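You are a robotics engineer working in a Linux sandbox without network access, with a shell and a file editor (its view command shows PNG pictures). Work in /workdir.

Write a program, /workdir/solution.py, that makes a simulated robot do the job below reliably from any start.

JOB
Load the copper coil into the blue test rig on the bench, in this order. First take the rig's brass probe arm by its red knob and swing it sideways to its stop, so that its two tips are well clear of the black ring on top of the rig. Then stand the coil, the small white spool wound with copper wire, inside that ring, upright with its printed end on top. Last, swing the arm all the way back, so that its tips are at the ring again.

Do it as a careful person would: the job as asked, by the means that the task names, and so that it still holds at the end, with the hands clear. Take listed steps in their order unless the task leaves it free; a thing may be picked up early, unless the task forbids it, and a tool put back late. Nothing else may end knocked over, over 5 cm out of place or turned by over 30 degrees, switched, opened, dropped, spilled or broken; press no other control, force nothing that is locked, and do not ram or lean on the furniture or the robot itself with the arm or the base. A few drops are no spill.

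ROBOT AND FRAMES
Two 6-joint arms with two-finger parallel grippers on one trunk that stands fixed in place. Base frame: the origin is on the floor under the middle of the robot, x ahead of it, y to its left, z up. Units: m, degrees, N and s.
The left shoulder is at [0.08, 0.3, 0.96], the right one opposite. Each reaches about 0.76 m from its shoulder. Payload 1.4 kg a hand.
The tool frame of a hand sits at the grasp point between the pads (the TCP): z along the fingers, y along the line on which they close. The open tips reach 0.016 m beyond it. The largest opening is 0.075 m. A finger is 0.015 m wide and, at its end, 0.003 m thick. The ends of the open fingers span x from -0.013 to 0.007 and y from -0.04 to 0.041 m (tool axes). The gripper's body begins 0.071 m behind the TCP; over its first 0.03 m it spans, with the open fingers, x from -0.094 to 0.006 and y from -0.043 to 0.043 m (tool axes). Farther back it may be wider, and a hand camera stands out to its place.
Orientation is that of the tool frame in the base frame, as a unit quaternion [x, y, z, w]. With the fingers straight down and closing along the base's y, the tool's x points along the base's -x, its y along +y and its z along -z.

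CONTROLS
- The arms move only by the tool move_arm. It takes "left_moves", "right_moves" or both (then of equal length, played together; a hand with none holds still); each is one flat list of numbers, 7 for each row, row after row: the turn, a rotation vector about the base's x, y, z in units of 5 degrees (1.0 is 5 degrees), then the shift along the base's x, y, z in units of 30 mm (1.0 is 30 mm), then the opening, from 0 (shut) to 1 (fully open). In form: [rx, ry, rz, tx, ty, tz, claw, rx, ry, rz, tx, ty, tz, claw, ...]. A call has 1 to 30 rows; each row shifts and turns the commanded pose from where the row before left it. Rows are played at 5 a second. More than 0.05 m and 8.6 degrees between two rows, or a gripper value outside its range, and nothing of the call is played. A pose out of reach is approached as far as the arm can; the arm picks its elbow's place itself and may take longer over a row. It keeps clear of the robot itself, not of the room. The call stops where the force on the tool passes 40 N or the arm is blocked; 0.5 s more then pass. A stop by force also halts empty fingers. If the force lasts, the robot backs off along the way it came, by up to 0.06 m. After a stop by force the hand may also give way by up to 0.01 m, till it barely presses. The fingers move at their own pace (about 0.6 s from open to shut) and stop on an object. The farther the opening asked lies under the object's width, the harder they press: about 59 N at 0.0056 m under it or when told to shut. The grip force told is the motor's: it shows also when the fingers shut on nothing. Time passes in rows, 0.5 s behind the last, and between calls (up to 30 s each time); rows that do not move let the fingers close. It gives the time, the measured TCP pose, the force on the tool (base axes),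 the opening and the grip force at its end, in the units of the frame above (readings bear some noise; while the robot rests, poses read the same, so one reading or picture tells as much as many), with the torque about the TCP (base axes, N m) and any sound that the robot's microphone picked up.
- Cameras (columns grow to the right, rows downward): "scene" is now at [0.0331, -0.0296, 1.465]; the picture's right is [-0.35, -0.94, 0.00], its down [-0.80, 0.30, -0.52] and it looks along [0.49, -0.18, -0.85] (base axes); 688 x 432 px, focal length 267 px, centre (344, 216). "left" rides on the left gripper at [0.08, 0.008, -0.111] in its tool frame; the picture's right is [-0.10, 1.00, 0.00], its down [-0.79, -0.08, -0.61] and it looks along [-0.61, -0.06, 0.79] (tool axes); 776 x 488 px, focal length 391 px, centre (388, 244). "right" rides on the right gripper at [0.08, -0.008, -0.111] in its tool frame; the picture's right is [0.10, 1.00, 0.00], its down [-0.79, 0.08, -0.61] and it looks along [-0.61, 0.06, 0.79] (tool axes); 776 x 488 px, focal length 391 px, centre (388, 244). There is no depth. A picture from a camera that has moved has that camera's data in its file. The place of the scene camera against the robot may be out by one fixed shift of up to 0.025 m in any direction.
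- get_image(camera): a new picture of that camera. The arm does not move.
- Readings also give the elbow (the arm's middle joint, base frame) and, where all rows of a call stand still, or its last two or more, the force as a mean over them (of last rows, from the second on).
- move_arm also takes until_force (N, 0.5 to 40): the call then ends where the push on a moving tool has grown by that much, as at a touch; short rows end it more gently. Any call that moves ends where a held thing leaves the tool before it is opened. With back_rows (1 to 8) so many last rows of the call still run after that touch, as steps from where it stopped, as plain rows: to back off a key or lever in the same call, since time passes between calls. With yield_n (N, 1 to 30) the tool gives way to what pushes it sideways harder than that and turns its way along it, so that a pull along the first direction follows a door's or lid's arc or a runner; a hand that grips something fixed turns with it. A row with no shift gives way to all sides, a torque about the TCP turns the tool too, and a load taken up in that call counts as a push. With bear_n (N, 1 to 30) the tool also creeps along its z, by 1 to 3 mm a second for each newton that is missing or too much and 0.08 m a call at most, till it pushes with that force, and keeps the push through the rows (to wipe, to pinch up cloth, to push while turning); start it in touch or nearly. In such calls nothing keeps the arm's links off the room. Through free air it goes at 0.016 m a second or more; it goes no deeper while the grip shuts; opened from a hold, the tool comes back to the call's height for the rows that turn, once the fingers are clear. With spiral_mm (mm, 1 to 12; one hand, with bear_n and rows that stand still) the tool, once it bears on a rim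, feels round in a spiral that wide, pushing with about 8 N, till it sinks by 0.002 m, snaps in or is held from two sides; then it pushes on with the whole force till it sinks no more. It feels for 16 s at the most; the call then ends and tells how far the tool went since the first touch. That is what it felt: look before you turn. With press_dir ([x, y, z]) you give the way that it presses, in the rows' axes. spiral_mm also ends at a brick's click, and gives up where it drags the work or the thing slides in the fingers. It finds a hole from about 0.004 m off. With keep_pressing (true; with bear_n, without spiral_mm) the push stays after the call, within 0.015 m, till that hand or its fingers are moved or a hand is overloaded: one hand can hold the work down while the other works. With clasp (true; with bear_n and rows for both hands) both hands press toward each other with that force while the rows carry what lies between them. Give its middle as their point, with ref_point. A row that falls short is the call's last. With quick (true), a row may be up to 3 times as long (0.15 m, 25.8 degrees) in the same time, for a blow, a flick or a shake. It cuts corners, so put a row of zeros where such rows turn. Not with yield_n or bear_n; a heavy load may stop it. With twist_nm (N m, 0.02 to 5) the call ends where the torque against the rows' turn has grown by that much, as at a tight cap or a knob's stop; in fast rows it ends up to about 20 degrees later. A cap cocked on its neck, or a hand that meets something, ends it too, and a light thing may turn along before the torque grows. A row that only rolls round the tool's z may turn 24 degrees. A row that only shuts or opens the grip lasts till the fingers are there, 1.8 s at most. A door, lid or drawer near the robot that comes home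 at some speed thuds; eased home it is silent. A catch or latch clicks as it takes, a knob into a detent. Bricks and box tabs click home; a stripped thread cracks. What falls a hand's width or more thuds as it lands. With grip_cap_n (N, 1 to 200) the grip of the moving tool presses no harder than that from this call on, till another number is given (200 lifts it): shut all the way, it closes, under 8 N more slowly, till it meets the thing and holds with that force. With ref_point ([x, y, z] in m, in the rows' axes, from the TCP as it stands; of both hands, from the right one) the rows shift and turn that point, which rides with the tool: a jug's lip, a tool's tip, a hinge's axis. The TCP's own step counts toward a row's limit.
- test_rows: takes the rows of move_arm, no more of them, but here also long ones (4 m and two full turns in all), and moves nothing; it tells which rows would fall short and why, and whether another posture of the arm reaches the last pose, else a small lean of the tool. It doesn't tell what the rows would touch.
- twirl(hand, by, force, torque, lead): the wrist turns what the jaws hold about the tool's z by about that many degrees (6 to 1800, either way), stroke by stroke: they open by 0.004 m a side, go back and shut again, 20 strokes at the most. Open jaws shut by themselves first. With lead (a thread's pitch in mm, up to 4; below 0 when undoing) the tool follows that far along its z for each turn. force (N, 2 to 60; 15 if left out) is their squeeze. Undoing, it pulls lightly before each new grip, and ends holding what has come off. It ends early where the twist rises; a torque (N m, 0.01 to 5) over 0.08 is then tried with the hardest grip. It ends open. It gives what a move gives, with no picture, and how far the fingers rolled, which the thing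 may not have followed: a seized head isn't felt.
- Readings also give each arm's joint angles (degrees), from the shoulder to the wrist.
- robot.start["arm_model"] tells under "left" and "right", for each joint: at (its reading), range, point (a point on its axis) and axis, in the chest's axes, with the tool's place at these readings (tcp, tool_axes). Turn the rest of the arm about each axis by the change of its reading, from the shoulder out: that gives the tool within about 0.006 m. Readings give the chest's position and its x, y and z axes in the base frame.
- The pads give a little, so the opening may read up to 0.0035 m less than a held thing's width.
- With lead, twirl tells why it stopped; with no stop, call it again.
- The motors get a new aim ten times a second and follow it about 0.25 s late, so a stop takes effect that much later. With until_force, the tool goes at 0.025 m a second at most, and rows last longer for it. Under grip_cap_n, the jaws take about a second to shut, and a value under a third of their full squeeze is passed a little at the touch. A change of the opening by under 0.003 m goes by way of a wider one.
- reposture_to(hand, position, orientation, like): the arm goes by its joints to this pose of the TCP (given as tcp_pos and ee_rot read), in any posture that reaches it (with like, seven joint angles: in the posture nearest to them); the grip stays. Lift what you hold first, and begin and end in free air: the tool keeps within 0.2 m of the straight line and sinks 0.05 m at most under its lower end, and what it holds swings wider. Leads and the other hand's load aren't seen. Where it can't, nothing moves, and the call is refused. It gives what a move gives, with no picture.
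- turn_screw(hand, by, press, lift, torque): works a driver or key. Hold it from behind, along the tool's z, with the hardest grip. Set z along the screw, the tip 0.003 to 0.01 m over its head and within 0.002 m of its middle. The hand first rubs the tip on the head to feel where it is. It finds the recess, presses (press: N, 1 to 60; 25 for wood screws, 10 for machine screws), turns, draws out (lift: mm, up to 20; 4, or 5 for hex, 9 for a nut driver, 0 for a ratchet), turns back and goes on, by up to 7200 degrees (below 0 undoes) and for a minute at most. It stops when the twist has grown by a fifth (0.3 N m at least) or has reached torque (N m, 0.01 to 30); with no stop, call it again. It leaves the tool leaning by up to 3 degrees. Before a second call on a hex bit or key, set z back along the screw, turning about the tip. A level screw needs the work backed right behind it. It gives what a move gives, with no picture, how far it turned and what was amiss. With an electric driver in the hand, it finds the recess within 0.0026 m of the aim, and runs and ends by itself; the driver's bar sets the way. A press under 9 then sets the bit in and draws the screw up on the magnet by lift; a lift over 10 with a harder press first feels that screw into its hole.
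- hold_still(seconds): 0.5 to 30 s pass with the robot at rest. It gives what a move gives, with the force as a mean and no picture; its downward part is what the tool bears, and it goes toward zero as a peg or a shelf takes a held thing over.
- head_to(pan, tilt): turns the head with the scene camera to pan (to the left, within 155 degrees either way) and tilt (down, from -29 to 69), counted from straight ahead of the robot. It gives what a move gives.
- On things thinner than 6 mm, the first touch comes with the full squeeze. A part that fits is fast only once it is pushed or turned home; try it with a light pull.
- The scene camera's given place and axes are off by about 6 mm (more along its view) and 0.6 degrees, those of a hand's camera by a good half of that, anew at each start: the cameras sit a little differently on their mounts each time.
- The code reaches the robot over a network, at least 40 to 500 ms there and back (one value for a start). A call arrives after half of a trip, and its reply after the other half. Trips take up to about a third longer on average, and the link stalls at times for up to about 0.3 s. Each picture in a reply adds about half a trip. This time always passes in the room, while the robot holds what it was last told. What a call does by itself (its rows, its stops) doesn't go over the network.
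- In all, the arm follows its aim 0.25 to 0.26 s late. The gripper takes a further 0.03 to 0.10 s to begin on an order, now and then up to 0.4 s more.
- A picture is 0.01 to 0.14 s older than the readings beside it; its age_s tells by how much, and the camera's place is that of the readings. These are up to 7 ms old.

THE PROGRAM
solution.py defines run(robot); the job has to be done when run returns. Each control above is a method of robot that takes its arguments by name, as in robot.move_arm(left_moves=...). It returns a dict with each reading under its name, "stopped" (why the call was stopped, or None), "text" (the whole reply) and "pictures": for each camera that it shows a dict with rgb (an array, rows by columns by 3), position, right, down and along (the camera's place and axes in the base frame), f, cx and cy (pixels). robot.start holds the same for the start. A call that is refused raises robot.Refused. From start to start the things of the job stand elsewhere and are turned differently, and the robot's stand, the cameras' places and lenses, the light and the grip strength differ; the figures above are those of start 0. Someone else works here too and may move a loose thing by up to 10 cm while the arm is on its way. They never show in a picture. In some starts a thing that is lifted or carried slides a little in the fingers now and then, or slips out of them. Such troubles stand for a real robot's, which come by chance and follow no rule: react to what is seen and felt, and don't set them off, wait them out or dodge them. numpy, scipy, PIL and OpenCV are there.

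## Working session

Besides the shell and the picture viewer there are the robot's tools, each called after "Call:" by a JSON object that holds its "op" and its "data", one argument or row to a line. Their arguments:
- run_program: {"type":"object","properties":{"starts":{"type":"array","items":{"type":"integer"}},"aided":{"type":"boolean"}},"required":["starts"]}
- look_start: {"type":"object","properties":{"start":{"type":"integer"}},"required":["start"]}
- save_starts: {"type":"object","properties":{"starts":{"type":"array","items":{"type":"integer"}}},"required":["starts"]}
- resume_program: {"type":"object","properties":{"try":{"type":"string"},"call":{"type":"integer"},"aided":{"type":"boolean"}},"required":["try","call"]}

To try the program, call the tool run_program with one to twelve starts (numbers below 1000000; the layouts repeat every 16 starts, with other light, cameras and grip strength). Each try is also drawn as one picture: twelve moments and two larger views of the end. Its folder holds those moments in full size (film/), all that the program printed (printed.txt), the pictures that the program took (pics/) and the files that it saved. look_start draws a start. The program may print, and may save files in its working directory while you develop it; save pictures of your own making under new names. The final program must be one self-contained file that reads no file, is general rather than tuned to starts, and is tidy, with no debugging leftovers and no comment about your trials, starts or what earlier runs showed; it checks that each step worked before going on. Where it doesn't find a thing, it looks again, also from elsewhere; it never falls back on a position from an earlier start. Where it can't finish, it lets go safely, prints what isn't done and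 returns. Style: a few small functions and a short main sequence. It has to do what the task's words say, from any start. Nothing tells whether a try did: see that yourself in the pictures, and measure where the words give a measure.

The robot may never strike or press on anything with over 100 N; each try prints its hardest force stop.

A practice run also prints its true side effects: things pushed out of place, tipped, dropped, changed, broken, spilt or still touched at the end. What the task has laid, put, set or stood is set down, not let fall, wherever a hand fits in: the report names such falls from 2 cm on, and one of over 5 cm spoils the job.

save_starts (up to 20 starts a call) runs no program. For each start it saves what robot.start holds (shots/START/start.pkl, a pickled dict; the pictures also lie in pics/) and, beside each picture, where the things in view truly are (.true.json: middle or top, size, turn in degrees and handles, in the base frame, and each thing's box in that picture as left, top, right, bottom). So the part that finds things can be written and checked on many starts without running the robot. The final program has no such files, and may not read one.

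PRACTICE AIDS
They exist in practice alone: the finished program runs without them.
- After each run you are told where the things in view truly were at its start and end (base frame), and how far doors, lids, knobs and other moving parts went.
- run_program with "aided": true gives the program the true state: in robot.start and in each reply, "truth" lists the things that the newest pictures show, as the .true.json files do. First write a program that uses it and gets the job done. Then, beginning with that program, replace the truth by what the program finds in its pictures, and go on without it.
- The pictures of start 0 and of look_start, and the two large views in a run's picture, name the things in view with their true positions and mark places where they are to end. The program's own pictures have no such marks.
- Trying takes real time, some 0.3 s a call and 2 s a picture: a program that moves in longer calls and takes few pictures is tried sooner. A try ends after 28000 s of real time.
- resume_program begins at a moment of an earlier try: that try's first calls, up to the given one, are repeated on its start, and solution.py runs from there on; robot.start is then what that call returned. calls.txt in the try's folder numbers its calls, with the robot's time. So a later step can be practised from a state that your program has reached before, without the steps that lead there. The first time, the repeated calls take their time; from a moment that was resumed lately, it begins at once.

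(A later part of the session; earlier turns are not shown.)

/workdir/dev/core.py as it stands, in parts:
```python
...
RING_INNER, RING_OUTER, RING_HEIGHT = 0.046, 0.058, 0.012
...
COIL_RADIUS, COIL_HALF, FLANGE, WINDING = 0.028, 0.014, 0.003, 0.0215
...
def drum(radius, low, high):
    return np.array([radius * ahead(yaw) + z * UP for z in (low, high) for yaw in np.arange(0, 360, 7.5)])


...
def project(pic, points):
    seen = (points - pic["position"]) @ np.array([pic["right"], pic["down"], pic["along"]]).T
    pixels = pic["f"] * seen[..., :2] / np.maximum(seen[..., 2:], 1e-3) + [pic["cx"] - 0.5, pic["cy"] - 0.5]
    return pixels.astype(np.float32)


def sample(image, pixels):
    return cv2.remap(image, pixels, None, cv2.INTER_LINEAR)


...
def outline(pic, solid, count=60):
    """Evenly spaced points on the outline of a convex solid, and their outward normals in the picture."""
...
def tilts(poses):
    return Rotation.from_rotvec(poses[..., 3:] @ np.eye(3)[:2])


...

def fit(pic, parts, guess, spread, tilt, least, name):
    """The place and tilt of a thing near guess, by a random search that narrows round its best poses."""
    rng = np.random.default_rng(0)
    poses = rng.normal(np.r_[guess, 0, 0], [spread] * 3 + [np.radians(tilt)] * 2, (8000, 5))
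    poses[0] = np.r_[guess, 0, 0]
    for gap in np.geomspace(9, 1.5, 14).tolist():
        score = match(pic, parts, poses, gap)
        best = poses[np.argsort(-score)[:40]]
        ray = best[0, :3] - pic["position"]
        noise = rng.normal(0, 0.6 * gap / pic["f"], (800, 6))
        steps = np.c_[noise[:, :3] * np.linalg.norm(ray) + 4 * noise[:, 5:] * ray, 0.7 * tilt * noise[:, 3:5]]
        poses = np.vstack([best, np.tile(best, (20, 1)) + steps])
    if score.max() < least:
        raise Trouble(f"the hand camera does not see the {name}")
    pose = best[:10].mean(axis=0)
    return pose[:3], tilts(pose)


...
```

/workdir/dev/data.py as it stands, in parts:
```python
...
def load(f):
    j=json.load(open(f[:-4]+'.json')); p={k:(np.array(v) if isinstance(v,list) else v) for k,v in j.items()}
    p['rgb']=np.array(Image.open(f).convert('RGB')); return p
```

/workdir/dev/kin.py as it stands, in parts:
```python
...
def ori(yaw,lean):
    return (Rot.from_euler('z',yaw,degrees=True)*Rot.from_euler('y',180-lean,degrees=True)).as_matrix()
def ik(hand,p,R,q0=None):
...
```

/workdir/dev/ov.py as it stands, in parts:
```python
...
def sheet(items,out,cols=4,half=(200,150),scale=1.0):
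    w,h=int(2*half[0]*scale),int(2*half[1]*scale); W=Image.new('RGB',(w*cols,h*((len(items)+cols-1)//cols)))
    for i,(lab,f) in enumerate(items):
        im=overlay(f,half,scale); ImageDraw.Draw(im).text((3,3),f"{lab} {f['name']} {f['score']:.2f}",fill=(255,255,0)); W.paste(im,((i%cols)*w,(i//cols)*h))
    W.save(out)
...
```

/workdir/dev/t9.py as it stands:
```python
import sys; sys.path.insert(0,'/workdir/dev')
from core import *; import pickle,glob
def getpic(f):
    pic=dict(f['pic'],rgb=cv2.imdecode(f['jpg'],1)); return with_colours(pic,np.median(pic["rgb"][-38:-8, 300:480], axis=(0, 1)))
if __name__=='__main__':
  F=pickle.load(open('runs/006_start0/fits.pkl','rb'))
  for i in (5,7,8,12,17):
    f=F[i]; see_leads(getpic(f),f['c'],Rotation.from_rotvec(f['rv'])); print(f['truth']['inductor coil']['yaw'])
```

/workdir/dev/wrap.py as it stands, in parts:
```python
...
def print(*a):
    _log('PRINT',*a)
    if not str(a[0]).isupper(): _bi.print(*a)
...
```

View /workdir/pics/o1.png

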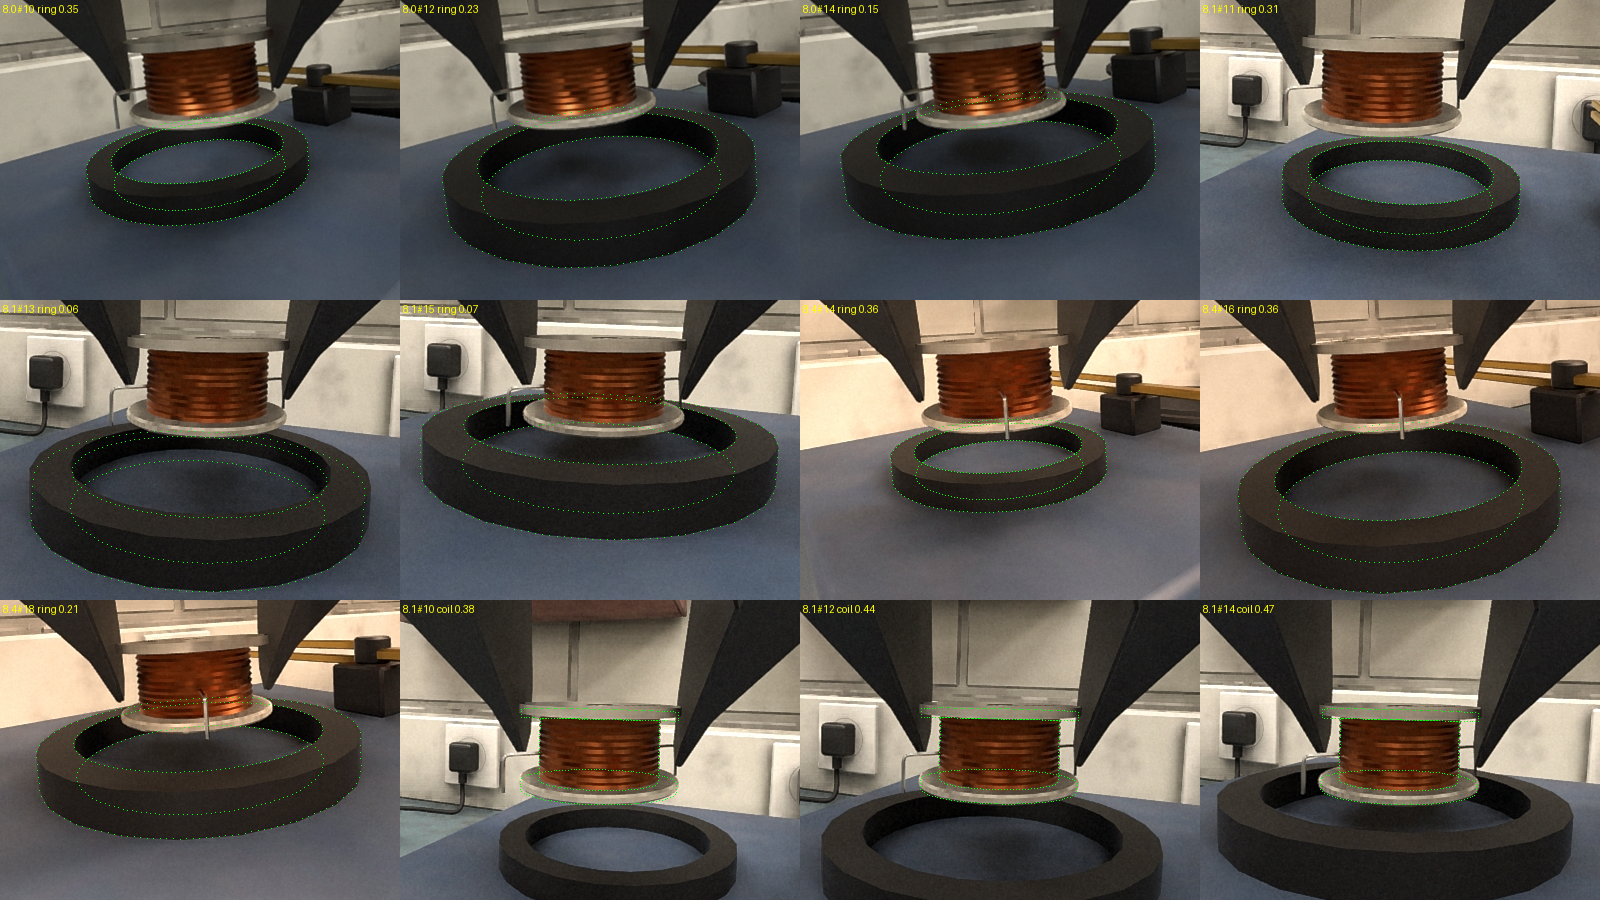

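```bash
cd /workdir; cat > dev/t10.py <<'E'
import sys; sys.path.insert(0,'/workdir/dev')
import core; from core import *; import pickle,glob
from t9 import getpic
from ov import sheet
from multiprocessing import Pool
cv2.setNumThreads(1)
LAST=[0]
def match(pic, parts, poses, gap):
    first, turns, scores = tilts(poses[0]), tilts(poses).as_matrix().transpose(0, 2, 1), []
    for solid, image in parts:
        points, normals = outline(pic, first.apply(solid) + poses[0, :3])
        pixels = project(pic, first.inv().apply(points - poses[0, :3]) @ turns + poses[:, None, :3])
        image = cv2.GaussianBlur(image, (0, 0), gap / 2)
        step = sample(image, pixels - gap * normals) - sample(image, pixels + gap * normals)
        scores.append(np.tanh(np.maximum(step, -NEG * step)).mean(axis=1))
    s=np.mean(scores,axis=0); LAST[0]=np.array(scores)[:,s.argmax()]
    return s
core.match=match
NEG=float(sys.argv[1]); WIND=float(sys.argv[2])
def parts_for(f,pic):
    r,g,b=cv2.split(pic['tone'])
    if f['name']=='coil':
        inner=COIL_HALF-FLANGE
        return [(drum(COIL_RADIUS, inner, COIL_HALF), 2*b),(drum(COIL_RADIUS, -COIL_HALF, -inner), 2*b),(drum(WIND, -inner, inner), 2.5*(r-b))],3
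    if f['name']=='ring':
        return [(drum(RING_OUTER, 0, RING_HEIGHT), -4*b),(drum(RING_INNER, RING_HEIGHT, RING_HEIGHT), 4*b),(drum(RING_INNER, 0, 0), 4*b)],3
    if f['name']=='knob': return [(f['solids'][0],2*(r-g))],.5
    return [(s,-1.5*g) for s in f['solids']],.2
def one(a):
    lab,f=a; pic=getpic(f); parts,tilt=parts_for(f,pic)
    c,R=fit(pic,parts,f['guess'],f['spread'],tilt,-1,'')
    g=dict(f,c=c,rv=R.as_rotvec(),score=LAST[0].mean(),solids=[p[0] for p in parts])
    t=f['truth'].get('inductor coil',{}).get('centre',[0,0,0]) if f['name']=='coil' else f['truth']['driver test rig cradle']['top'] if f['name']=='ring' else f['c']
    return lab,g,f"{lab} {f['name']} new-true {((c-t)*1000).round()} old-true {((f['c']-t)*1000).round()} tilt {R.as_rotvec(degrees=True)[:2].round()} parts {LAST[0].round(2)} old {f['score']:.2f}"
if __name__=='__main__':
    items=[]
    for d in sys.argv[4:]:
        F=pickle.load(open(f'runs/{d}/fits.pkl','rb')); items+=[(f'{d[-2:]}#{i}',f) for i,f in enumerate(F) if f['name'] in sys.argv[3]]
    with Pool(8) as p: out=p.map(one,items)
    for o in out: print(o[2])
    pickle.dump([o[:2] for o in out],open('/tmp/out.pkl','wb'))
E
nproc; time python3 dev/t10.py 0.0 0.0215 coil,ring 008_start0 008_start1 008_start4
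```

```text
2
t0#5 coil new-true [9. 9. 0.] old-true [4. 9. 6.] tilt [ 1. -1.] parts [0.77 0.47 0.33] old 0.29
t0#6 coil new-true [ 4. -0. -4.] old-true [ 3.  1. -2.] tilt [-1.  1.] parts [0.84 0.17 0.3 ] old 0.32
t0#7 coil new-true [ 5. -2. -4.] old-true [ 3. -0. -2.] tilt [-1.  1.] parts [0.82 0.37 0.47] old 0.48
t0#8 coil new-true [ 5. -1. -4.] old-true [ 3. -0. -3.] tilt [-1.  1.] parts [0.8  0.36 0.49] old 0.48
t0#9 coil new-true [10. -3. -5.] old-true [ 8. -2. -5.] tilt [2. 6.] parts [0.45 0.45 0.73] old 0.42
t0#10 ring new-true [ 6.  3. -4.] old-true [ 7.  3. -4.] tilt [-1.  2.] parts [0.79 0.39 0.48] old 0.35
t0#11 coil new-true [10. -4. -5.] old-true [ 9. -3. -5.] tilt [2. 6.] parts [0.47 0.56 0.73] old 0.45
t0#12 ring new-true [ 4. -2. -2.] old-true [ 3. -1. -1.] tilt [-1.  2.] parts [0.76 0.46 0.45] old 0.23
t0#13 coil new-true [ 9. -5. -5.] old-true [ 8. -5. -5.] tilt [3. 6.] parts [0.47 0.56 0.75] old 0.45
t0#14 ring new-true [ 3. -2. -2.] old-true [ 2. -2. -1.] tilt [-1.  2.] parts [0.75 0.35 0.27] old 0.15
t1#6 coil new-true [  6. -11.  -0.] old-true [  3. -11.   3.] tilt [-3.  0.] parts [0.84 0.46 0.33] old 0.41
t1#7 coil new-true [ 5. -7. -1.] old-true [ 3. -7. -0.] tilt [-3.  0.] parts [0.89 0.18 0.27] old 0.33
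t1#8 coil new-true [ 6. -6. -1.] old-true [ 4. -6. -0.] tilt [-3.  0.] parts [0.91 0.4  0.45] old 0.43
t1#9 coil new-true [ 6. -5. -1.] old-true [ 4. -5. -1.] tilt [-2. -0.] parts [0.9  0.41 0.46] old 0.40
t1#10 coil new-true [ 9. -0. -7.] old-true [ 8. -1. -7.] tilt [-3.  4.] parts [0.45 0.24 0.79] old 0.38
t1#11 ring new-true [ 6. -4. -7.] old-true [ 5. -4. -6.] tilt [-2.  1.] parts [0.97 0.4  0.47] old 0.31
t1#12 coil new-true [10. -1. -7.] old-true [ 9. -1. -6.] tilt [-4.  4.] parts [0.42 0.48 0.77] old 0.44
t1#13 ring new-true [ 5. -4. -4.] old-true [ 7. -3. -8.] tilt [-2.  1.] parts [0.8  0.37 0.45] old 0.06
t1#14 coil new-true [10. -1. -6.] old-true [ 9. -1. -6.] tilt [-4.  5.] parts [0.4  0.48 0.79] old 0.47
t1#15 ring new-true [ 36.   6. -16.] old-true [ 4. -3. -4.] tilt [ 0. -6.] parts [0.42 0.31 0.29] old 0.07
t4#5 coil new-true [ 5. -0.  2.] old-true [ 1. -0.  7.] tilt [-0. -1.] parts [0.86 0.45 0.34] old 0.37
t4#6 coil new-true [131. -39. -26.] old-true [120. -38. -53.] tilt [-0.  3.] parts [0.36 0.27 0.02] old 0.15
t4#7 coil new-true [5. 0. 2.] old-true [ 32.  -0. -39.] tilt [ 0. -1.] parts [0.8  0.44 0.34] old 0.26
t4#8 coil new-true [ 4. -1.  3.] old-true [ 24.   2. -10.] tilt [ 0. -1.] parts [0.91 0.45 0.47] old 0.29
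t4#9 coil new-true [6. 0. 2.] old-true [-1.  1. 10.] tilt [ 1. -1.] parts [0.8  0.45 0.33] old 0.32
t4#10 coil new-true [ 3. -2.  3.] old-true [ 2. -2.  4.] tilt [ 0. -1.] parts [0.87 0.22 0.33] old 0.34
t4#11 coil new-true [ 5. -1.  3.] old-true [ 2. -1.  4.] tilt [ 0. -1.] parts [0.84 0.45 0.44] old 0.43
t4#12 coil new-true [ 5. -0.  3.] old-true [ 3. -0.  4.] tilt [ 0. -1.] parts [0.83 0.46 0.45] old 0.44
t4#13 coil new-true [ 8. -4.  1.] old-true [ 7. -4.  1.] tilt [1. 2.] parts [0.46 0.44 0.82] old 0.46
t4#14 ring new-true [ 6. -3.  4.] old-true [ 6. -3.  4.] tilt [ 0. -2.] parts [0.72 0.54 0.46] old 0.36
t4#15 coil new-true [ 7. -7.  2.] old-true [ 6. -6.  2.] tilt [2. 2.] parts [0.4  0.47 0.81] old 0.46
t4#16 ring new-true [ 4. -4.  4.] old-true [ 4. -4.  4.] tilt [ 0. -1.] parts [0.83 0.35 0.45] old 0.36
t4#17 coil new-true [ 7. -5.  3.] old-true [ 7. -5.  3.] tilt [2. 2.] parts [0.44 0.53 0.83] old 0.46
t4#18 ring new-true [ 4. -4.  5.] old-true [ 4. -4.  5.] tilt [-0. -2.] parts [0.82 0.24 0.27] old 0.21
real	0m9.927s
user	0m15.855s
sys	0m2.179s
```

```bash
cd /workdir; cat > dev/sh.py <<'E'
import sys; sys.path.insert(0,'/workdir/dev')
import pickle; from ov import sheet
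o=dict(pickle.load(open('/tmp/out.pkl','rb')))
h=int(sys.argv[1]); sheet([(k,o[k]) for k in sys.argv[2:]],'pics/o1.png',cols=3,half=(h,int(h*.7)),scale=260/h)
E
python3 dev/sh.py 105 t0#8 t0#9 t1#12 t4#12 t4#15 t4#7; cp pics/o1.png pics/o2.png; python3 dev/ov.py pics/o1.png 8.4:7,8,9,10
```

```text
(no output)
```

View /workdir/pics/o2.png

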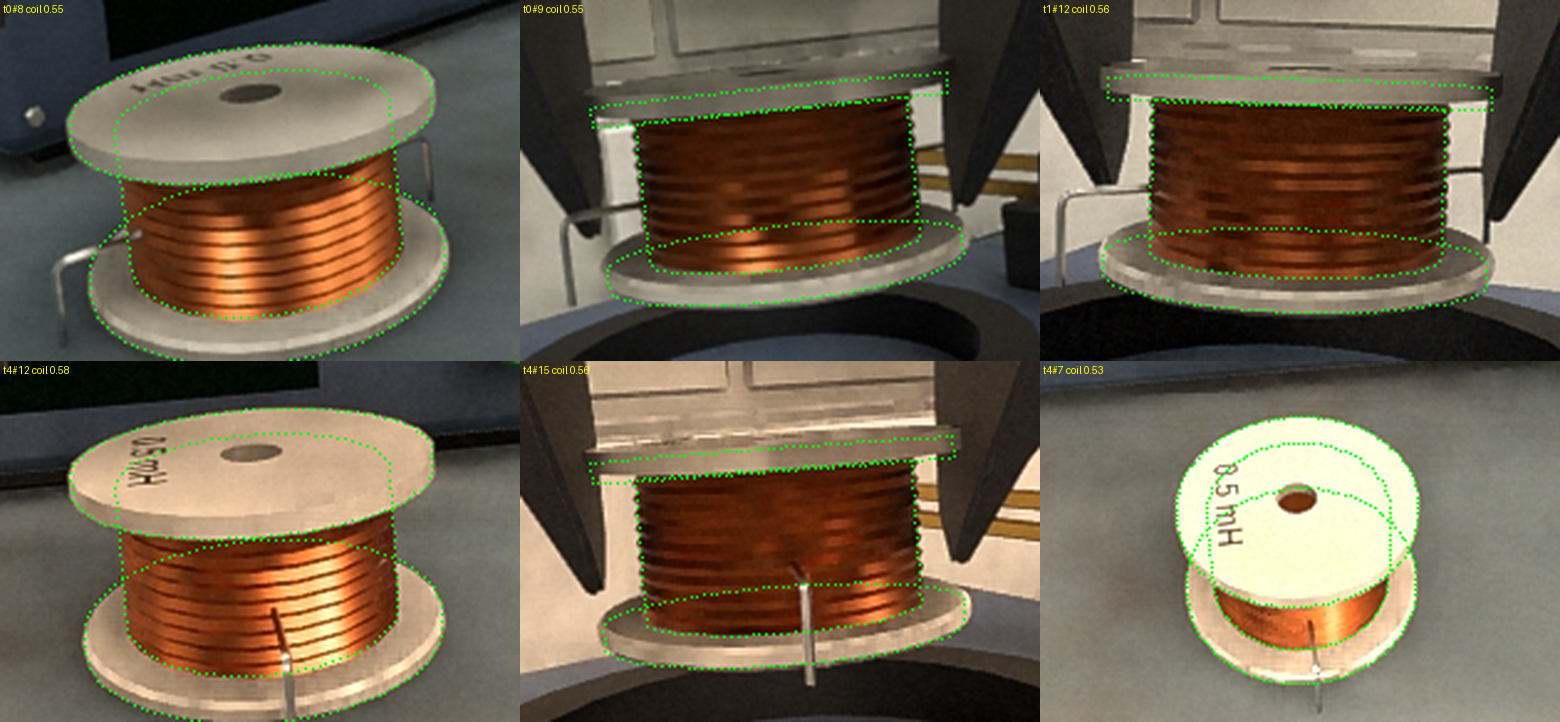

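```bash
cd /workdir; python3 - <<'E'
s=open('dev/t10.py').read()
s=s.replace("for solid, image in parts:","for k,(solid, image) in enumerate(parts):")
s=s.replace("np.maximum(step, -NEG * step)","np.maximum(step, -NEG * step*(k==0 and COIL[0]))")
s=s.replace("LAST=[0]","LAST=[0]; COIL=[0]")
s=s.replace("    r,g,b=cv2.split(pic['tone'])","    r,g,b=cv2.split(pic['tone']); COIL[0]=f['name']=='coil'")
s=s.replace("def parts_for","""def fit(pic, parts, guess, spread, tilt, least, name):
    rng = np.random.default_rng(SEED[0])
    middle, scale = np.r_[guess, 0, 0], np.r_[[spread] * 3, [np.radians(tilt)] * 2]
    poses = np.vstack([middle, rng.normal(middle, scale, (8000, 5))])
    for gap in np.geomspace(9, 1.5, 14).tolist():
        score = match(pic, parts, poses, gap) - PRIOR * (((poses - middle) / scale) ** 2).sum(axis=1)
        best = poses[np.argsort(-score)[:40]]
        ray = best[0, :3] - pic["position"]
        noise = rng.normal(0, 0.6 * gap / pic["f"], (800, 6))
        steps = np.c_[noise[:, :3] * np.linalg.norm(ray) + 4 * noise[:, 5:] * ray, 0.7 * tilt * noise[:, 3:5]]
        poses = np.vstack([best, np.tile(best, (20, 1)) + steps])
    pose = best[:10].mean(axis=0)
    return pose[:3], tilts(pose)
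import os; PRIOR=float(os.environ.get('PRIOR',0.005)); SEED=[int(os.environ.get('SEED',0))]
def parts_for""")
s=s.replace("Pool(8)","Pool(2)")
open('dev/t10.py','w').write(s)
E
python3 dev/t10.py 0.8 0.0215 coil,ring 008_start0 008_start1 008_start4 | cut -c1-110; python3 dev/sh.py 105 t0#8 t0#9 t1#12 t4#12 t4#15 t1#10
```

```text
t0#5 coil new-true [9. 9. 0.] old-true [4. 9. 6.] tilt [ 1. -1.] parts [0.78 0.46 0.33] old 0.29
t0#6 coil new-true [ 4.  0. -3.] old-true [ 3.  1. -2.] tilt [-1.  1.] parts [0.84 0.18 0.29] old 0.32
t0#7 coil new-true [ 4. -1. -4.] old-true [ 3. -0. -2.] tilt [-1.  1.] parts [0.82 0.37 0.47] old 0.48
t0#8 coil new-true [ 5. -1. -4.] old-true [ 3. -0. -3.] tilt [-1.  1.] parts [0.81 0.35 0.49] old 0.48
t0#9 coil new-true [10. -2. -5.] old-true [ 8. -2. -5.] tilt [1. 6.] parts [0.47 0.47 0.74] old 0.42
t0#10 ring new-true [ 6.  3. -4.] old-true [ 7.  3. -4.] tilt [-1.  2.] parts [0.8  0.4  0.47] old 0.35
t0#11 coil new-true [ 9. -3. -5.] old-true [ 9. -3. -5.] tilt [3. 5.] parts [0.48 0.55 0.73] old 0.45
t0#12 ring new-true [ 4. -2. -2.] old-true [ 3. -1. -1.] tilt [-1.  2.] parts [0.76 0.46 0.44] old 0.23
t0#13 coil new-true [ 8. -5. -5.] old-true [ 8. -5. -5.] tilt [3. 6.] parts [0.48 0.56 0.74] old 0.45
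t0#14 ring new-true [ 3. -2. -2.] old-true [ 2. -2. -1.] tilt [-1.  2.] parts [0.76 0.33 0.27] old 0.15
t1#6 coil new-true [  6. -11.  -0.] old-true [  3. -11.   3.] tilt [-2. -0.] parts [0.87 0.43 0.34] old 0.41
t1#7 coil new-true [ 5. -7. -1.] old-true [ 3. -7. -0.] tilt [-3.  0.] parts [0.89 0.19 0.27] old 0.33
t1#8 coil new-true [ 5. -6. -1.] old-true [ 4. -6. -0.] tilt [-2.  0.] parts [0.89 0.42 0.46] old 0.43
t1#9 coil new-true [ 6. -5. -1.] old-true [ 4. -5. -1.] tilt [-3.  0.] parts [0.9  0.41 0.46] old 0.40
t1#10 coil new-true [ 9. -1. -7.] old-true [ 8. -1. -7.] tilt [-3.  4.] parts [0.45 0.26 0.78] old 0.38
t1#11 ring new-true [ 6. -4. -7.] old-true [ 5. -4. -6.] tilt [-2.  1.] parts [0.97 0.39 0.47] old 0.31
t1#12 coil new-true [ 9. -1. -6.] old-true [ 9. -1. -6.] tilt [-4.  5.] parts [0.44 0.48 0.77] old 0.44
t1#13 ring new-true [ 5. -4. -4.] old-true [ 7. -3. -8.] tilt [-2.  1.] parts [0.8  0.38 0.46] old 0.06
t1#14 coil new-true [10. -0. -6.] old-true [ 9. -1. -6.] tilt [-3.  4.] parts [0.44 0.48 0.77] old 0.47
t1#15 ring new-true [ 5. -2. -4.] old-true [ 4. -3. -4.] tilt [-2.  1.] parts [0.83 0.27 0.33] old 0.07
t4#5 coil new-true [ 6. -0.  2.] old-true [ 1. -0.  7.] tilt [ 0. -1.] parts [0.85 0.45 0.34] old 0.37
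t4#6 coil new-true [ 24. -51.  19.] old-true [120. -38. -53.] tilt [-1.  1.] parts [0.32 0.22 0.01] old 0.15
t4#7 coil new-true [5. 0. 2.] old-true [ 32.  -0. -39.] tilt [ 0. -1.] parts [0.8  0.45 0.34] old 0.26
t4#8 coil new-true [ 49.   5. -20.] old-true [ 24.   2. -10.] tilt [4. 6.] parts [0.33 0.26 0.55] old 0.29
t4#9 coil new-true [5. 0. 2.] old-true [-1.  1. 10.] tilt [ 0. -1.] parts [0.8  0.45 0.34] old 0.32
t4#10 coil new-true [ 3. -2.  3.] old-true [ 2. -2.  4.] tilt [ 0. -1.] parts [0.87 0.22 0.33] old 0.34
t4#11 coil new-true [ 5. -1.  3.] old-true [ 2. -1.  4.] tilt [ 0. -1.] parts [0.84 0.45 0.45] old 0.43
t4#12 coil new-true [ 5. -0.  3.] old-true [ 3. -0.  4.] tilt [ 0. -1.] parts [0.82 0.47 0.45] old 0.44
t4#13 coil new-true [ 7. -4.  1.] old-true [ 7. -4.  1.] tilt [1. 2.] parts [0.47 0.45 0.81] old 0.46
t4#14 ring new-true [ 6. -3.  4.] old-true [ 6. -3.  4.] tilt [ 0. -2.] parts [0.73 0.53 0.46] old 0.36
t4#15 coil new-true [ 6. -6.  2.] old-true [ 6. -6.  2.] tilt [2. 2.] parts [0.45 0.45 0.81] old 0.46
t4#16 ring new-true [ 4. -4.  4.] old-true [ 4. -4.  4.] tilt [ 0. -1.] parts [0.84 0.35 0.45] old 0.36
t4#17 coil new-true [ 6. -5.  3.] old-true [ 7. -5.  3.] tilt [2. 2.] parts [0.49 0.52 0.82] old 0.46
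t4#18 ring new-true [ 4. -4.  5.] old-true [ 4. -4.  5.] tilt [-0. -1.] parts [0.79 0.25 0.29] old 0.21
```

View /workdir/pics/o1.png

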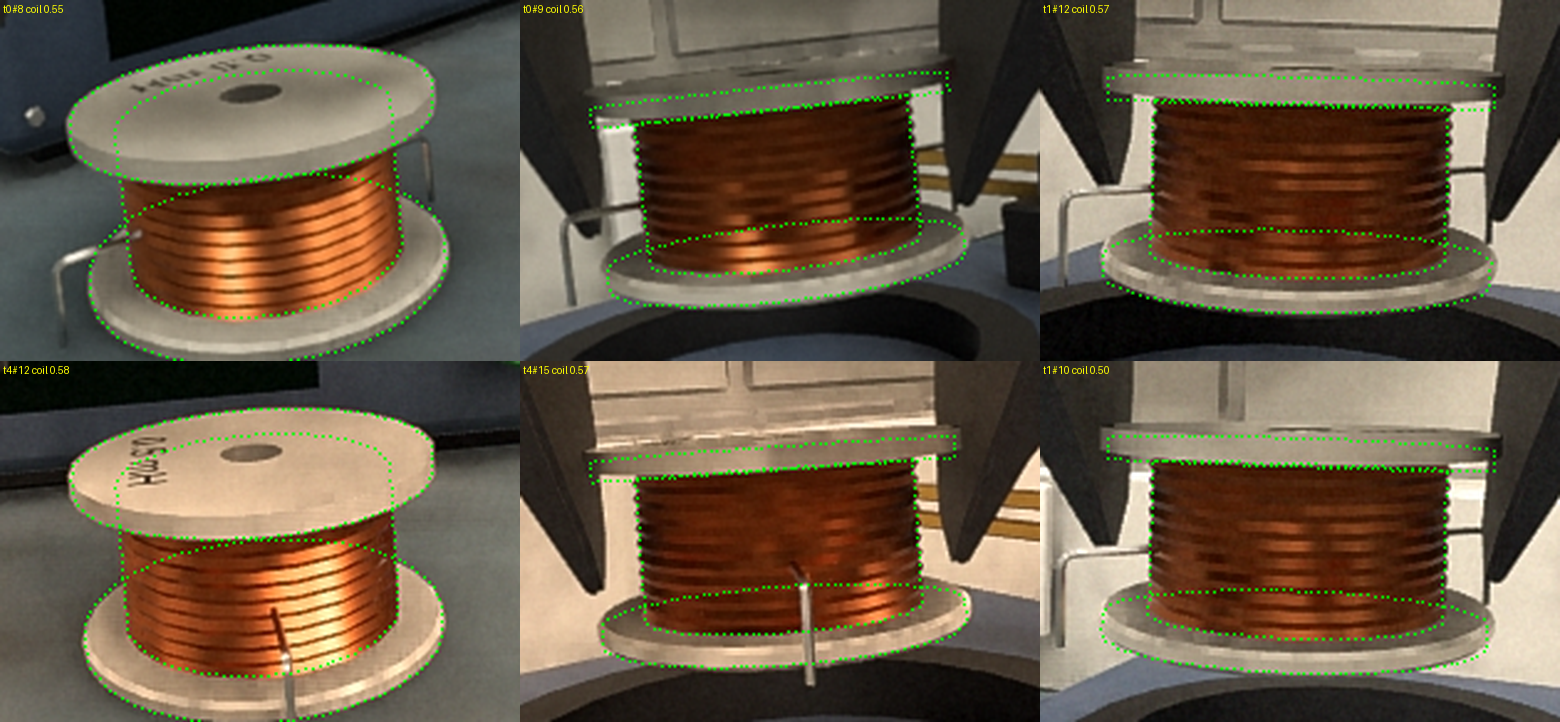

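```bash
cd /workdir; sed -i 's/drum(WIND, -inner, inner)/drum(WIND, -inner, 0.003)/' dev/t10.py; for n in 0 0.8; do python3 dev/t10.py $n 0.0215 coil 008_start0 008_start1 008_start4 | cut -c1-100 | sed 's/old-true[^]]*]//'; echo; done; python3 dev/sh.py 105 t0#8 t0#9 t1#12 t4#12 t4#15 t1#10;  python3 dev/t10.py 0 0.0215 knob,fingers 008_start0 008_start1 008_start4 008_start9| cut -c1-100 | sed 's/old-true[^]]*]//'
```

```text
t0#5 coil new-true [9. 9. 0.]  tilt [ 1. -1.] parts [0.76 0.46 0.36] old 0.29
t0#6 coil new-true [ 4.  0. -4.]  tilt [-1.  2.] parts [0.84 0.19 0.34] old 0.
t0#7 coil new-true [ 5. -1. -4.]  tilt [-1.  1.] parts [0.81 0.38 0.52] old 0.
t0#8 coil new-true [ 5. -1. -4.]  tilt [-1.  1.] parts [0.82 0.34 0.55] old 0.
t0#9 coil new-true [ 5.  0. -0.]  tilt [-3. -2.] parts [0.44 0.46 0.55] old 0.
t0#11 coil new-true [ 5. -1. -0.]  tilt [-3. -3.] parts [0.57 0.49 0.59] old 0
t0#13 coil new-true [ 4. -2. -0.]  tilt [-2. -2.] parts [0.44 0.46 0.59] old 0
t1#6 coil new-true [  6. -11.   0.]  tilt [-2. -0.] parts [0.86 0.43 0.36] 
t1#7 coil new-true [ 5. -7. -1.]  tilt [-3.  0.] parts [0.89 0.19 0.34] old 0.
t1#8 coil new-true [ 6. -6. -1.]  tilt [-2.  0.] parts [0.9  0.41 0.51] old 0.
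t1#9 coil new-true [ 6. -5. -1.]  tilt [-2.  0.] parts [0.87 0.43 0.52] old 0.
t1#10 coil new-true [ 8. -1. -6.]  tilt [-2.  2.] parts [0.5  0.25 0.55] old 0
t1#12 coil new-true [ 3. -2. -1.]  tilt [-1. -5.] parts [0.45 0.48 0.55] old 0
t1#14 coil new-true [ 5. -2. -1.]  tilt [-1. -5.] parts [0.57 0.5  0.56] old 0
t4#5 coil new-true [ 6. -0.  2.]  tilt [-0. -2.] parts [0.85 0.46 0.36] old 0.
t4#6 coil new-true [ 26. -51.  19.]  tilt [-1.  3.] parts [0.28 0.23 0.01] 
t4#7 coil new-true [5. 0. 2.]  tilt [-0. -1.] parts [0.8  0.44 0.37] old 0.
t4#8 coil new-true [ 4. -1.  2.]  tilt [ 0. -1.] parts [0.91 0.46 0.52] old
t4#9 coil new-true [5. 0. 2.]  tilt [ 0. -1.] parts [0.81 0.45 0.36] old 0.32
t4#10 coil new-true [ 3. -2.  3.]  tilt [ 0. -1.] parts [0.86 0.23 0.41] old 0
t4#11 coil new-true [ 5. -1.  3.]  tilt [ 0. -1.] parts [0.85 0.45 0.5 ] old 0
t4#12 coil new-true [ 5. -0.  3.]  tilt [ 1. -1.] parts [0.83 0.46 0.51] old 0
t4#13 coil new-true [ 7. -4.  2.]  tilt [ 0. -0.] parts [0.49 0.47 0.54] old 0
t4#15 coil new-true [ 4. -5.  5.]  tilt [-1. -3.] parts [0.58 0.48 0.46] old 0
t4#17 coil new-true [ 2. -2.  8.]  tilt [-3. -6.] parts [0.54 0.46 0.64] old 0

t0#5 coil new-true [9. 9. 0.]  tilt [ 1. -1.] parts [0.76 0.46 0.36] old 0.29
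t0#6 coil new-true [ 4.  0. -3.]  tilt [-1.  2.] parts [0.84 0.19 0.34] old 0.
t0#7 coil new-true [ 5. -1. -4.]  tilt [-1.  1.] parts [0.81 0.38 0.52] old 0.
t0#8 coil new-true [ 5. -1. -4.]  tilt [-1.  1.] parts [0.82 0.34 0.55] old 0.
t0#9 coil new-true [ 8. -2. -4.]  tilt [0. 5.] parts [0.48 0.48 0.41] old 0.42
t0#11 coil new-true [ 5. -0. -0.]  tilt [-3. -2.] parts [0.63 0.5  0.59] old 0
t0#13 coil new-true [ 5. -3. -2.]  tilt [-1.  1.] parts [0.71 0.52 0.49] old 0
t1#6 coil new-true [  6. -11.  -0.]  tilt [-2. -0.] parts [0.86 0.45 0.36] 
t1#7 coil new-true [ 5. -7. -1.]  tilt [-3.  0.] parts [0.89 0.19 0.34] old 0.
t1#8 coil new-true [ 6. -6. -1.]  tilt [-2.  0.] parts [0.9  0.41 0.51] old 0.
t1#9 coil new-true [ 6. -5. -1.]  tilt [-3.  0.] parts [0.89 0.43 0.51] old 0.
t1#10 coil new-true [ 9. -1. -6.]  tilt [-2.  1.] parts [0.5  0.26 0.55] old 0
t1#12 coil new-true [ 8. -1. -5.]  tilt [-3.  2.] parts [0.53 0.48 0.49] old 0
t1#14 coil new-true [ 8. -1. -3.]  tilt [-3. -0.] parts [0.74 0.54 0.48] old 0
t4#5 coil new-true [ 6. -0.  2.]  tilt [ 0. -1.] parts [0.85 0.46 0.36] old 0.
t4#6 coil new-true [ 25. -39.  18.]  tilt [-3. -0.] parts [0.28 0.22 0.02] 
t4#7 coil new-true [5. 0. 2.]  tilt [ 0. -1.] parts [0.79 0.44 0.37] old 0.
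t4#8 coil new-true [ 4. -1.  3.]  tilt [ 0. -1.] parts [0.9  0.45 0.54] old
t4#9 coil new-true [5. 0. 2.]  tilt [ 0. -1.] parts [0.81 0.45 0.36] old 0.32
t4#10 coil new-true [ 3. -2.  3.]  tilt [ 0. -1.] parts [0.86 0.23 0.41] old 0
t4#11 coil new-true [ 5. -1.  3.]  tilt [ 0. -1.] parts [0.85 0.45 0.5 ] old 0
t4#12 coil new-true [ 5. -0.  3.]  tilt [ 1. -1.] parts [0.83 0.46 0.51] old 0
t4#13 coil new-true [ 6. -3.  2.]  tilt [0. 0.] parts [0.54 0.48 0.5 ] old 0.4
t4#15 coil new-true [ 4. -5.  4.]  tilt [ 1. -0.] parts [0.64 0.44 0.5 ] old 0
t4#17 coil new-true [ 5. -5.  5.]  tilt [-0. -1.] parts [0.75 0.54 0.55] old 0

t0#0 fingers new-true [-0.  0.  0.]  tilt [ 0. -0.] parts [0.46 0.54] old 0.49
t0#1 fingers new-true [0. 0. 0.]  tilt [0. 0.] parts [0.42 0.53] old 0.44
t0#2 knob new-true [-0. -1.  0.]  tilt [0. 0.] parts [0.78] old 0.72
t0#3 knob new-true [-0. -1.  1.]  tilt [-0. -0.] parts [0.72] old 0.66
t0#4 knob new-true [ 1.  2. -1.]  tilt [-0.  0.] parts [0.69] old 0.61
t0#15 knob new-true [ 1.  0. -0.]  tilt [-0.  0.] parts [0.81] old 0.70
t0#16 knob new-true [ 0.  0. -0.]  tilt [-0.  0.] parts [0.72] old 0.61
t0#17 knob new-true [ 1.  0. -0.]  tilt [0. 0.] parts [0.79] old 0.71
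t1#0 fingers new-true [-0. -0.  0.]  tilt [ 0. -0.] parts [0.44 0.59] old 0.50
t1#1 fingers new-true [-0.  0.  0.]  tilt [-0. -0.] parts [0.4  0.58] old 0.43
t1#2 knob new-true [-0. -0.  0.]  tilt [-0.  0.] parts [0.72] old 0.63
t1#3 knob new-true [-0. -0.  0.]  tilt [0. 0.] parts [0.68] old 0.61
t1#4 knob new-true [-0. -1.  0.]  tilt [ 0. -0.] parts [0.77] old 0.72
t1#5 knob new-true [ 0.  0. -0.]  tilt [-0.  0.] parts [0.73] old 0.68
t1#16 knob new-true [ 1.  0. -0.]  tilt [-0.  0.] parts [0.83] old 0.73
t1#17 knob new-true [ 1.  0. -0.]  tilt [-0.  0.] parts [0.73] old 0.59
t1#18 knob new-true [ 1.  0. -0.]  tilt [-0. -0.] parts [0.79] old 0.70
t4#0 fingers new-true [ 0. -0. -0.]  tilt [-0.  0.] parts [0.5  0.59] old 0.54
t4#1 fingers new-true [-0.  0.  0.]  tilt [0. 0.] parts [0.42 0.56] old 0.48
t4#2 knob new-true [-1. -2.  1.]  tilt [-0.  0.] parts [0.76] old 0.71
t4#3 knob new-true [-0. -1.  1.]  tilt [-0. -0.] parts [0.71] old 0.66
t4#4 knob new-true [ 1.  1. -0.]  tilt [-0. -0.] parts [0.73] old 0.60
t4#19 knob new-true [-1. -0.  1.]  tilt [0. 0.] parts [0.79] old 0.70
t4#20 knob new-true [0. 0. 0.]  tilt [0. 0.] parts [0.76] old 0.68
t4#21 knob new-true [ 1.  0. -0.]  tilt [ 0. -0.] parts [0.76] old 0.67
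t9#0 fingers new-true [-0. -0.  0.]  tilt [-0. -0.] parts [0.49 0.51] old 0.51
t9#1 fingers new-true [-0.  0.  0.]  tilt [-0. -0.] parts [0.46 0.58] old 0.52
t9#2 knob new-true [ 1.  1. -0.]  tilt [-0. -0.] parts [0.75] old 0.61
t9#3 knob new-true [ 0.  0. -0.]  tilt [-0.  0.] parts [0.76] old 0.64
t9#4 knob new-true [ 0.  1. -0.]  tilt [-0. -0.] parts [0.74] old 0.62
```

View /workdir/pics/o1.png

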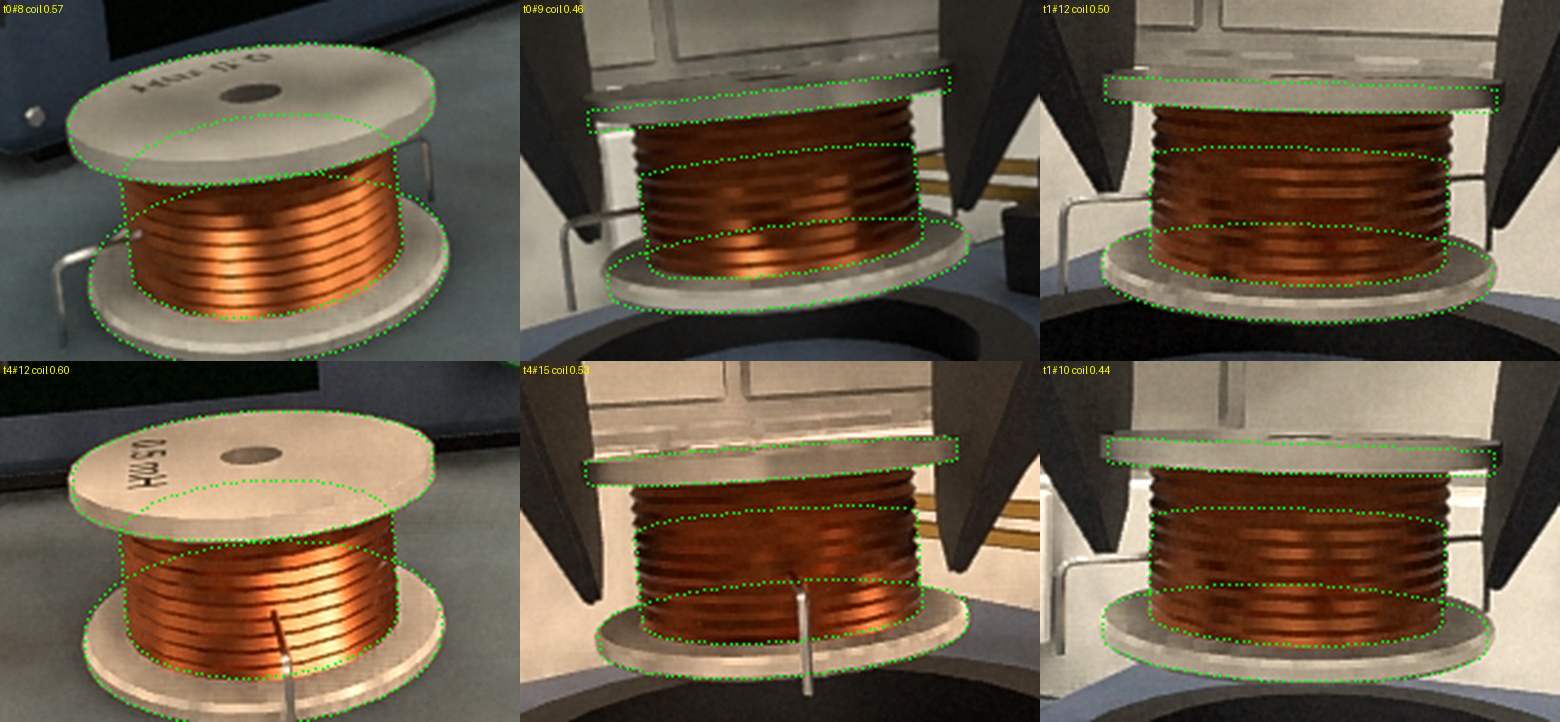

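```bash
cd /workdir; python3 - <<'E'
s=open('dev/t10.py').read()
s=s.replace("        inner=COIL_HALF-FLANGE\n","""        inner=COIL_HALF-FLANGE
        if f['spread']<0.007: return [(drum(COIL_RADIUS, -COIL_HALF, -inner), 2*b),(drum(WIND, -inner, 0.006), -1.5*b)],float(os.environ.get('TILT',3))
""")
open('dev/t10.py','w').write(s)
E
for n in 0.0215 0.022; do python3 dev/t10.py 0 $n coil,ring 008_start0 008_start1 008_start4 | cut -c1-100 | sed 's/old-true[^]]*]//' | grep -E "t0#(9|1.)|t1#1.|t4#1[3-8]"; echo; done; python3 dev/sh.py 105 t0#9 t0#11 t1#12 t4#13 t4#15 t1#10
```

```text
t0#9 coil new-true [ 7. -1. -2.]  tilt [-3.  0.] parts [0.49 0.67] old 0.42
t0#10 ring new-true [ 6.  3. -4.]  tilt [-1.  2.] parts [0.8  0.4  0.47] old 0
t0#11 coil new-true [ 6. -2. -2.]  tilt [-2.  0.] parts [0.53 0.7 ] old 0.45
t0#12 ring new-true [ 4. -2. -2.]  tilt [-1.  2.] parts [0.76 0.46 0.44] old 0
t0#13 coil new-true [ 4. -3. -1.]  tilt [-1.  1.] parts [0.56 0.68] old 0.45
t0#14 ring new-true [ 3. -2. -2.]  tilt [-1.  2.] parts [0.76 0.33 0.27] old 0
t1#10 coil new-true [ 8. -1. -4.]  tilt [-3. -3.] parts [0.26 0.69] old 0.38
t1#11 ring new-true [ 6. -4. -7.]  tilt [-2.  1.] parts [0.97 0.39 0.47] old 0
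t1#12 coil new-true [ 6. -2. -3.]  tilt [-2. -2.] parts [0.48 0.69] old 0.44
t1#13 ring new-true [ 5. -4. -4.]  tilt [-2.  1.] parts [0.8  0.38 0.46] old 0
t1#14 coil new-true [ 7. -2. -3.]  tilt [-2. -2.] parts [0.54 0.68] old 0.47
t1#15 ring new-true [ 5. -2. -4.]  tilt [-2.  1.] parts [0.83 0.27 0.33] old 0
t4#13 coil new-true [ 5. -2.  4.]  tilt [-2. -4.] parts [0.47 0.73] old 0.46
t4#14 ring new-true [ 6. -3.  4.]  tilt [ 0. -2.] parts [0.73 0.53 0.46] old 0
t4#15 coil new-true [ 4. -5.  5.]  tilt [-1. -3.] parts [0.47 0.74] old 0.46
t4#16 ring new-true [ 4. -4.  4.]  tilt [ 0. -1.] parts [0.84 0.35 0.45] old 0
t4#17 coil new-true [ 4. -3.  6.]  tilt [-1. -2.] parts [0.54 0.73] old 0.46
t4#18 ring new-true [ 4. -4.  5.]  tilt [-0. -1.] parts [0.79 0.25 0.29] old 0

t0#9 coil new-true [ 8. -2. -2.]  tilt [-3.  0.] parts [0.47 0.67] old 0.42
t0#10 ring new-true [ 6.  3. -4.]  tilt [-1.  2.] parts [0.8  0.4  0.47] old 0
t0#11 coil new-true [ 8. -3. -2.]  tilt [-2.  0.] parts [0.52 0.68] old 0.45
t0#12 ring new-true [ 4. -2. -2.]  tilt [-1.  2.] parts [0.76 0.46 0.44] old 0
t0#13 coil new-true [ 6. -4. -2.]  tilt [-1.  1.] parts [0.52 0.66] old 0.45
t0#14 ring new-true [ 3. -2. -2.]  tilt [-1.  2.] parts [0.76 0.33 0.27] old 0
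t1#10 coil new-true [ 9. -1. -5.]  tilt [-2. -3.] parts [0.28 0.65] old 0.38
t1#11 ring new-true [ 6. -4. -7.]  tilt [-2.  1.] parts [0.97 0.39 0.47] old 0
t1#12 coil new-true [ 8. -1. -4.]  tilt [-2. -2.] parts [0.47 0.67] old 0.44
t1#13 ring new-true [ 5. -4. -4.]  tilt [-2.  1.] parts [0.8  0.38 0.46] old 0
t1#14 coil new-true [ 8. -1. -3.]  tilt [-2. -2.] parts [0.53 0.65] old 0.47
t1#15 ring new-true [ 5. -2. -4.]  tilt [-2.  1.] parts [0.83 0.27 0.33] old 0
t4#13 coil new-true [ 7. -4.  3.]  tilt [-2. -4.] parts [0.44 0.72] old 0.46
t4#14 ring new-true [ 6. -3.  4.]  tilt [ 0. -2.] parts [0.73 0.53 0.46] old 0
t4#15 coil new-true [ 6. -6.  4.]  tilt [-1. -3.] parts [0.45 0.72] old 0.46
t4#16 ring new-true [ 4. -4.  4.]  tilt [ 0. -1.] parts [0.84 0.35 0.45] old 0
t4#17 coil new-true [ 5. -4.  5.]  tilt [-1. -3.] parts [0.48 0.71] old 0.46
t4#18 ring new-true [ 4. -4.  5.]  tilt [-0. -1.] parts [0.79 0.25 0.29] old 0
```

View /workdir/pics/o1.png

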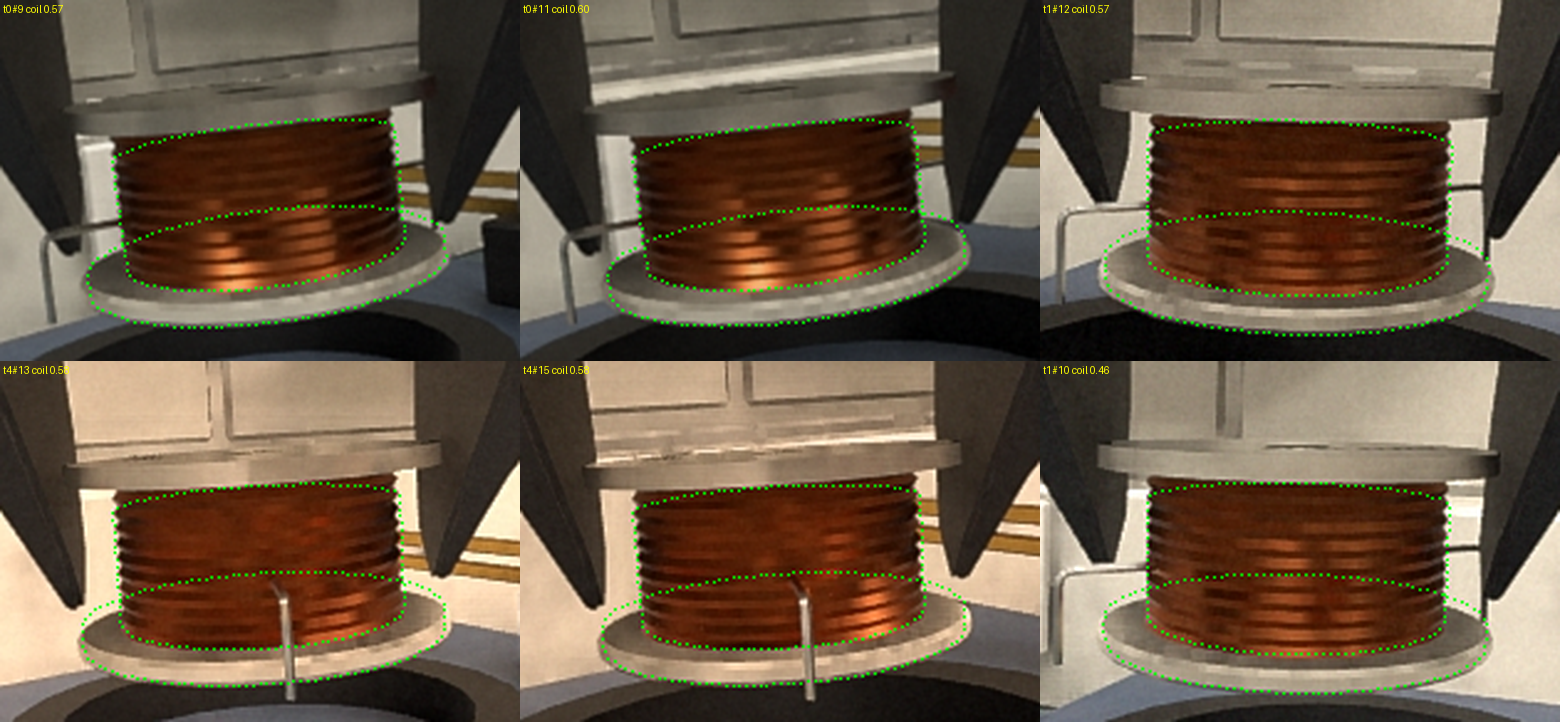

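```bash
cd /workdir; cat > dev/t11.py <<'E'
import sys; sys.path.insert(0,'/workdir/dev')
from kin import *
from multiprocessing import Pool
def row(a):
    x,y,z=a; b=np.degrees(np.arctan2(y+.3,x-.06)); ok=[yaw for yaw in range(-75,91,15) if ik('right',np.array([x,y,z]),ori(yaw,46))[1]<1e-3]
    return f"{x} {y} {z} D={np.hypot(x-.06,y+.3):.2f} bearing {b:.0f} ok {ok[:1]+ok[-1:]} n={len(ok)}"
with Pool(2) as p:
    for r in p.map(row,[(x,y,.88) for x in (.29,.37,.46) for y in (-.22,-.1,.02,.14,.26)]+[(.52,.17,.88),(.5,0,.955),(.55,0,.955),(.6,-.05,.955),(.6,0,.955),(.29,-.22,1.0),(.29,.1,1.0)]): print(r)
E
timeout 550 python3 dev/t11.py
```

```text
0.29 -0.22 0.88 D=0.24 bearing 19 ok [-60, 90] n=11
0.29 -0.1 0.88 D=0.30 bearing 41 ok [-45, 90] n=10
0.29 0.02 0.88 D=0.39 bearing 54 ok [-30, 90] n=9
0.29 0.14 0.88 D=0.50 bearing 62 ok [-15, 90] n=8
0.29 0.26 0.88 D=0.61 bearing 68 ok [30, 90] n=5
0.37 -0.22 0.88 D=0.32 bearing 14 ok [-75, 90] n=12
0.37 -0.1 0.88 D=0.37 bearing 33 ok [-60, 90] n=11
0.37 0.02 0.88 D=0.45 bearing 46 ok [-45, 90] n=10
0.37 0.14 0.88 D=0.54 bearing 55 ok [-15, 90] n=8
0.37 0.26 0.88 D=0.64 bearing 61 ok [30, 90] n=5
0.46 -0.22 0.88 D=0.41 bearing 11 ok [-75, 90] n=12
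0.46 -0.1 0.88 D=0.45 bearing 27 ok [-60, 90] n=11
0.46 0.02 0.88 D=0.51 bearing 39 ok [-30, 90] n=9
0.46 0.14 0.88 D=0.59 bearing 48 ok [0, 90] n=7
0.46 0.26 0.88 D=0.69 bearing 54 ok [] n=0
0.52 0.17 0.88 D=0.66 bearing 46 ok [30, 60] n=3
0.5 0 0.955 D=0.53 bearing 34 ok [-30, 90] n=9
0.55 0 0.955 D=0.57 bearing 31 ok [-15, 75] n=7
0.6 -0.05 0.955 D=0.60 bearing 25 ok [-15, 60] n=6
0.6 0 0.955 D=0.62 bearing 29 ok [0, 60] n=5
0.29 -0.22 1.0 D=0.24 bearing 19 ok [-60, 90] n=11
0.29 0.1 1.0 D=0.46 bearing 60 ok [-15, 90] n=8
```

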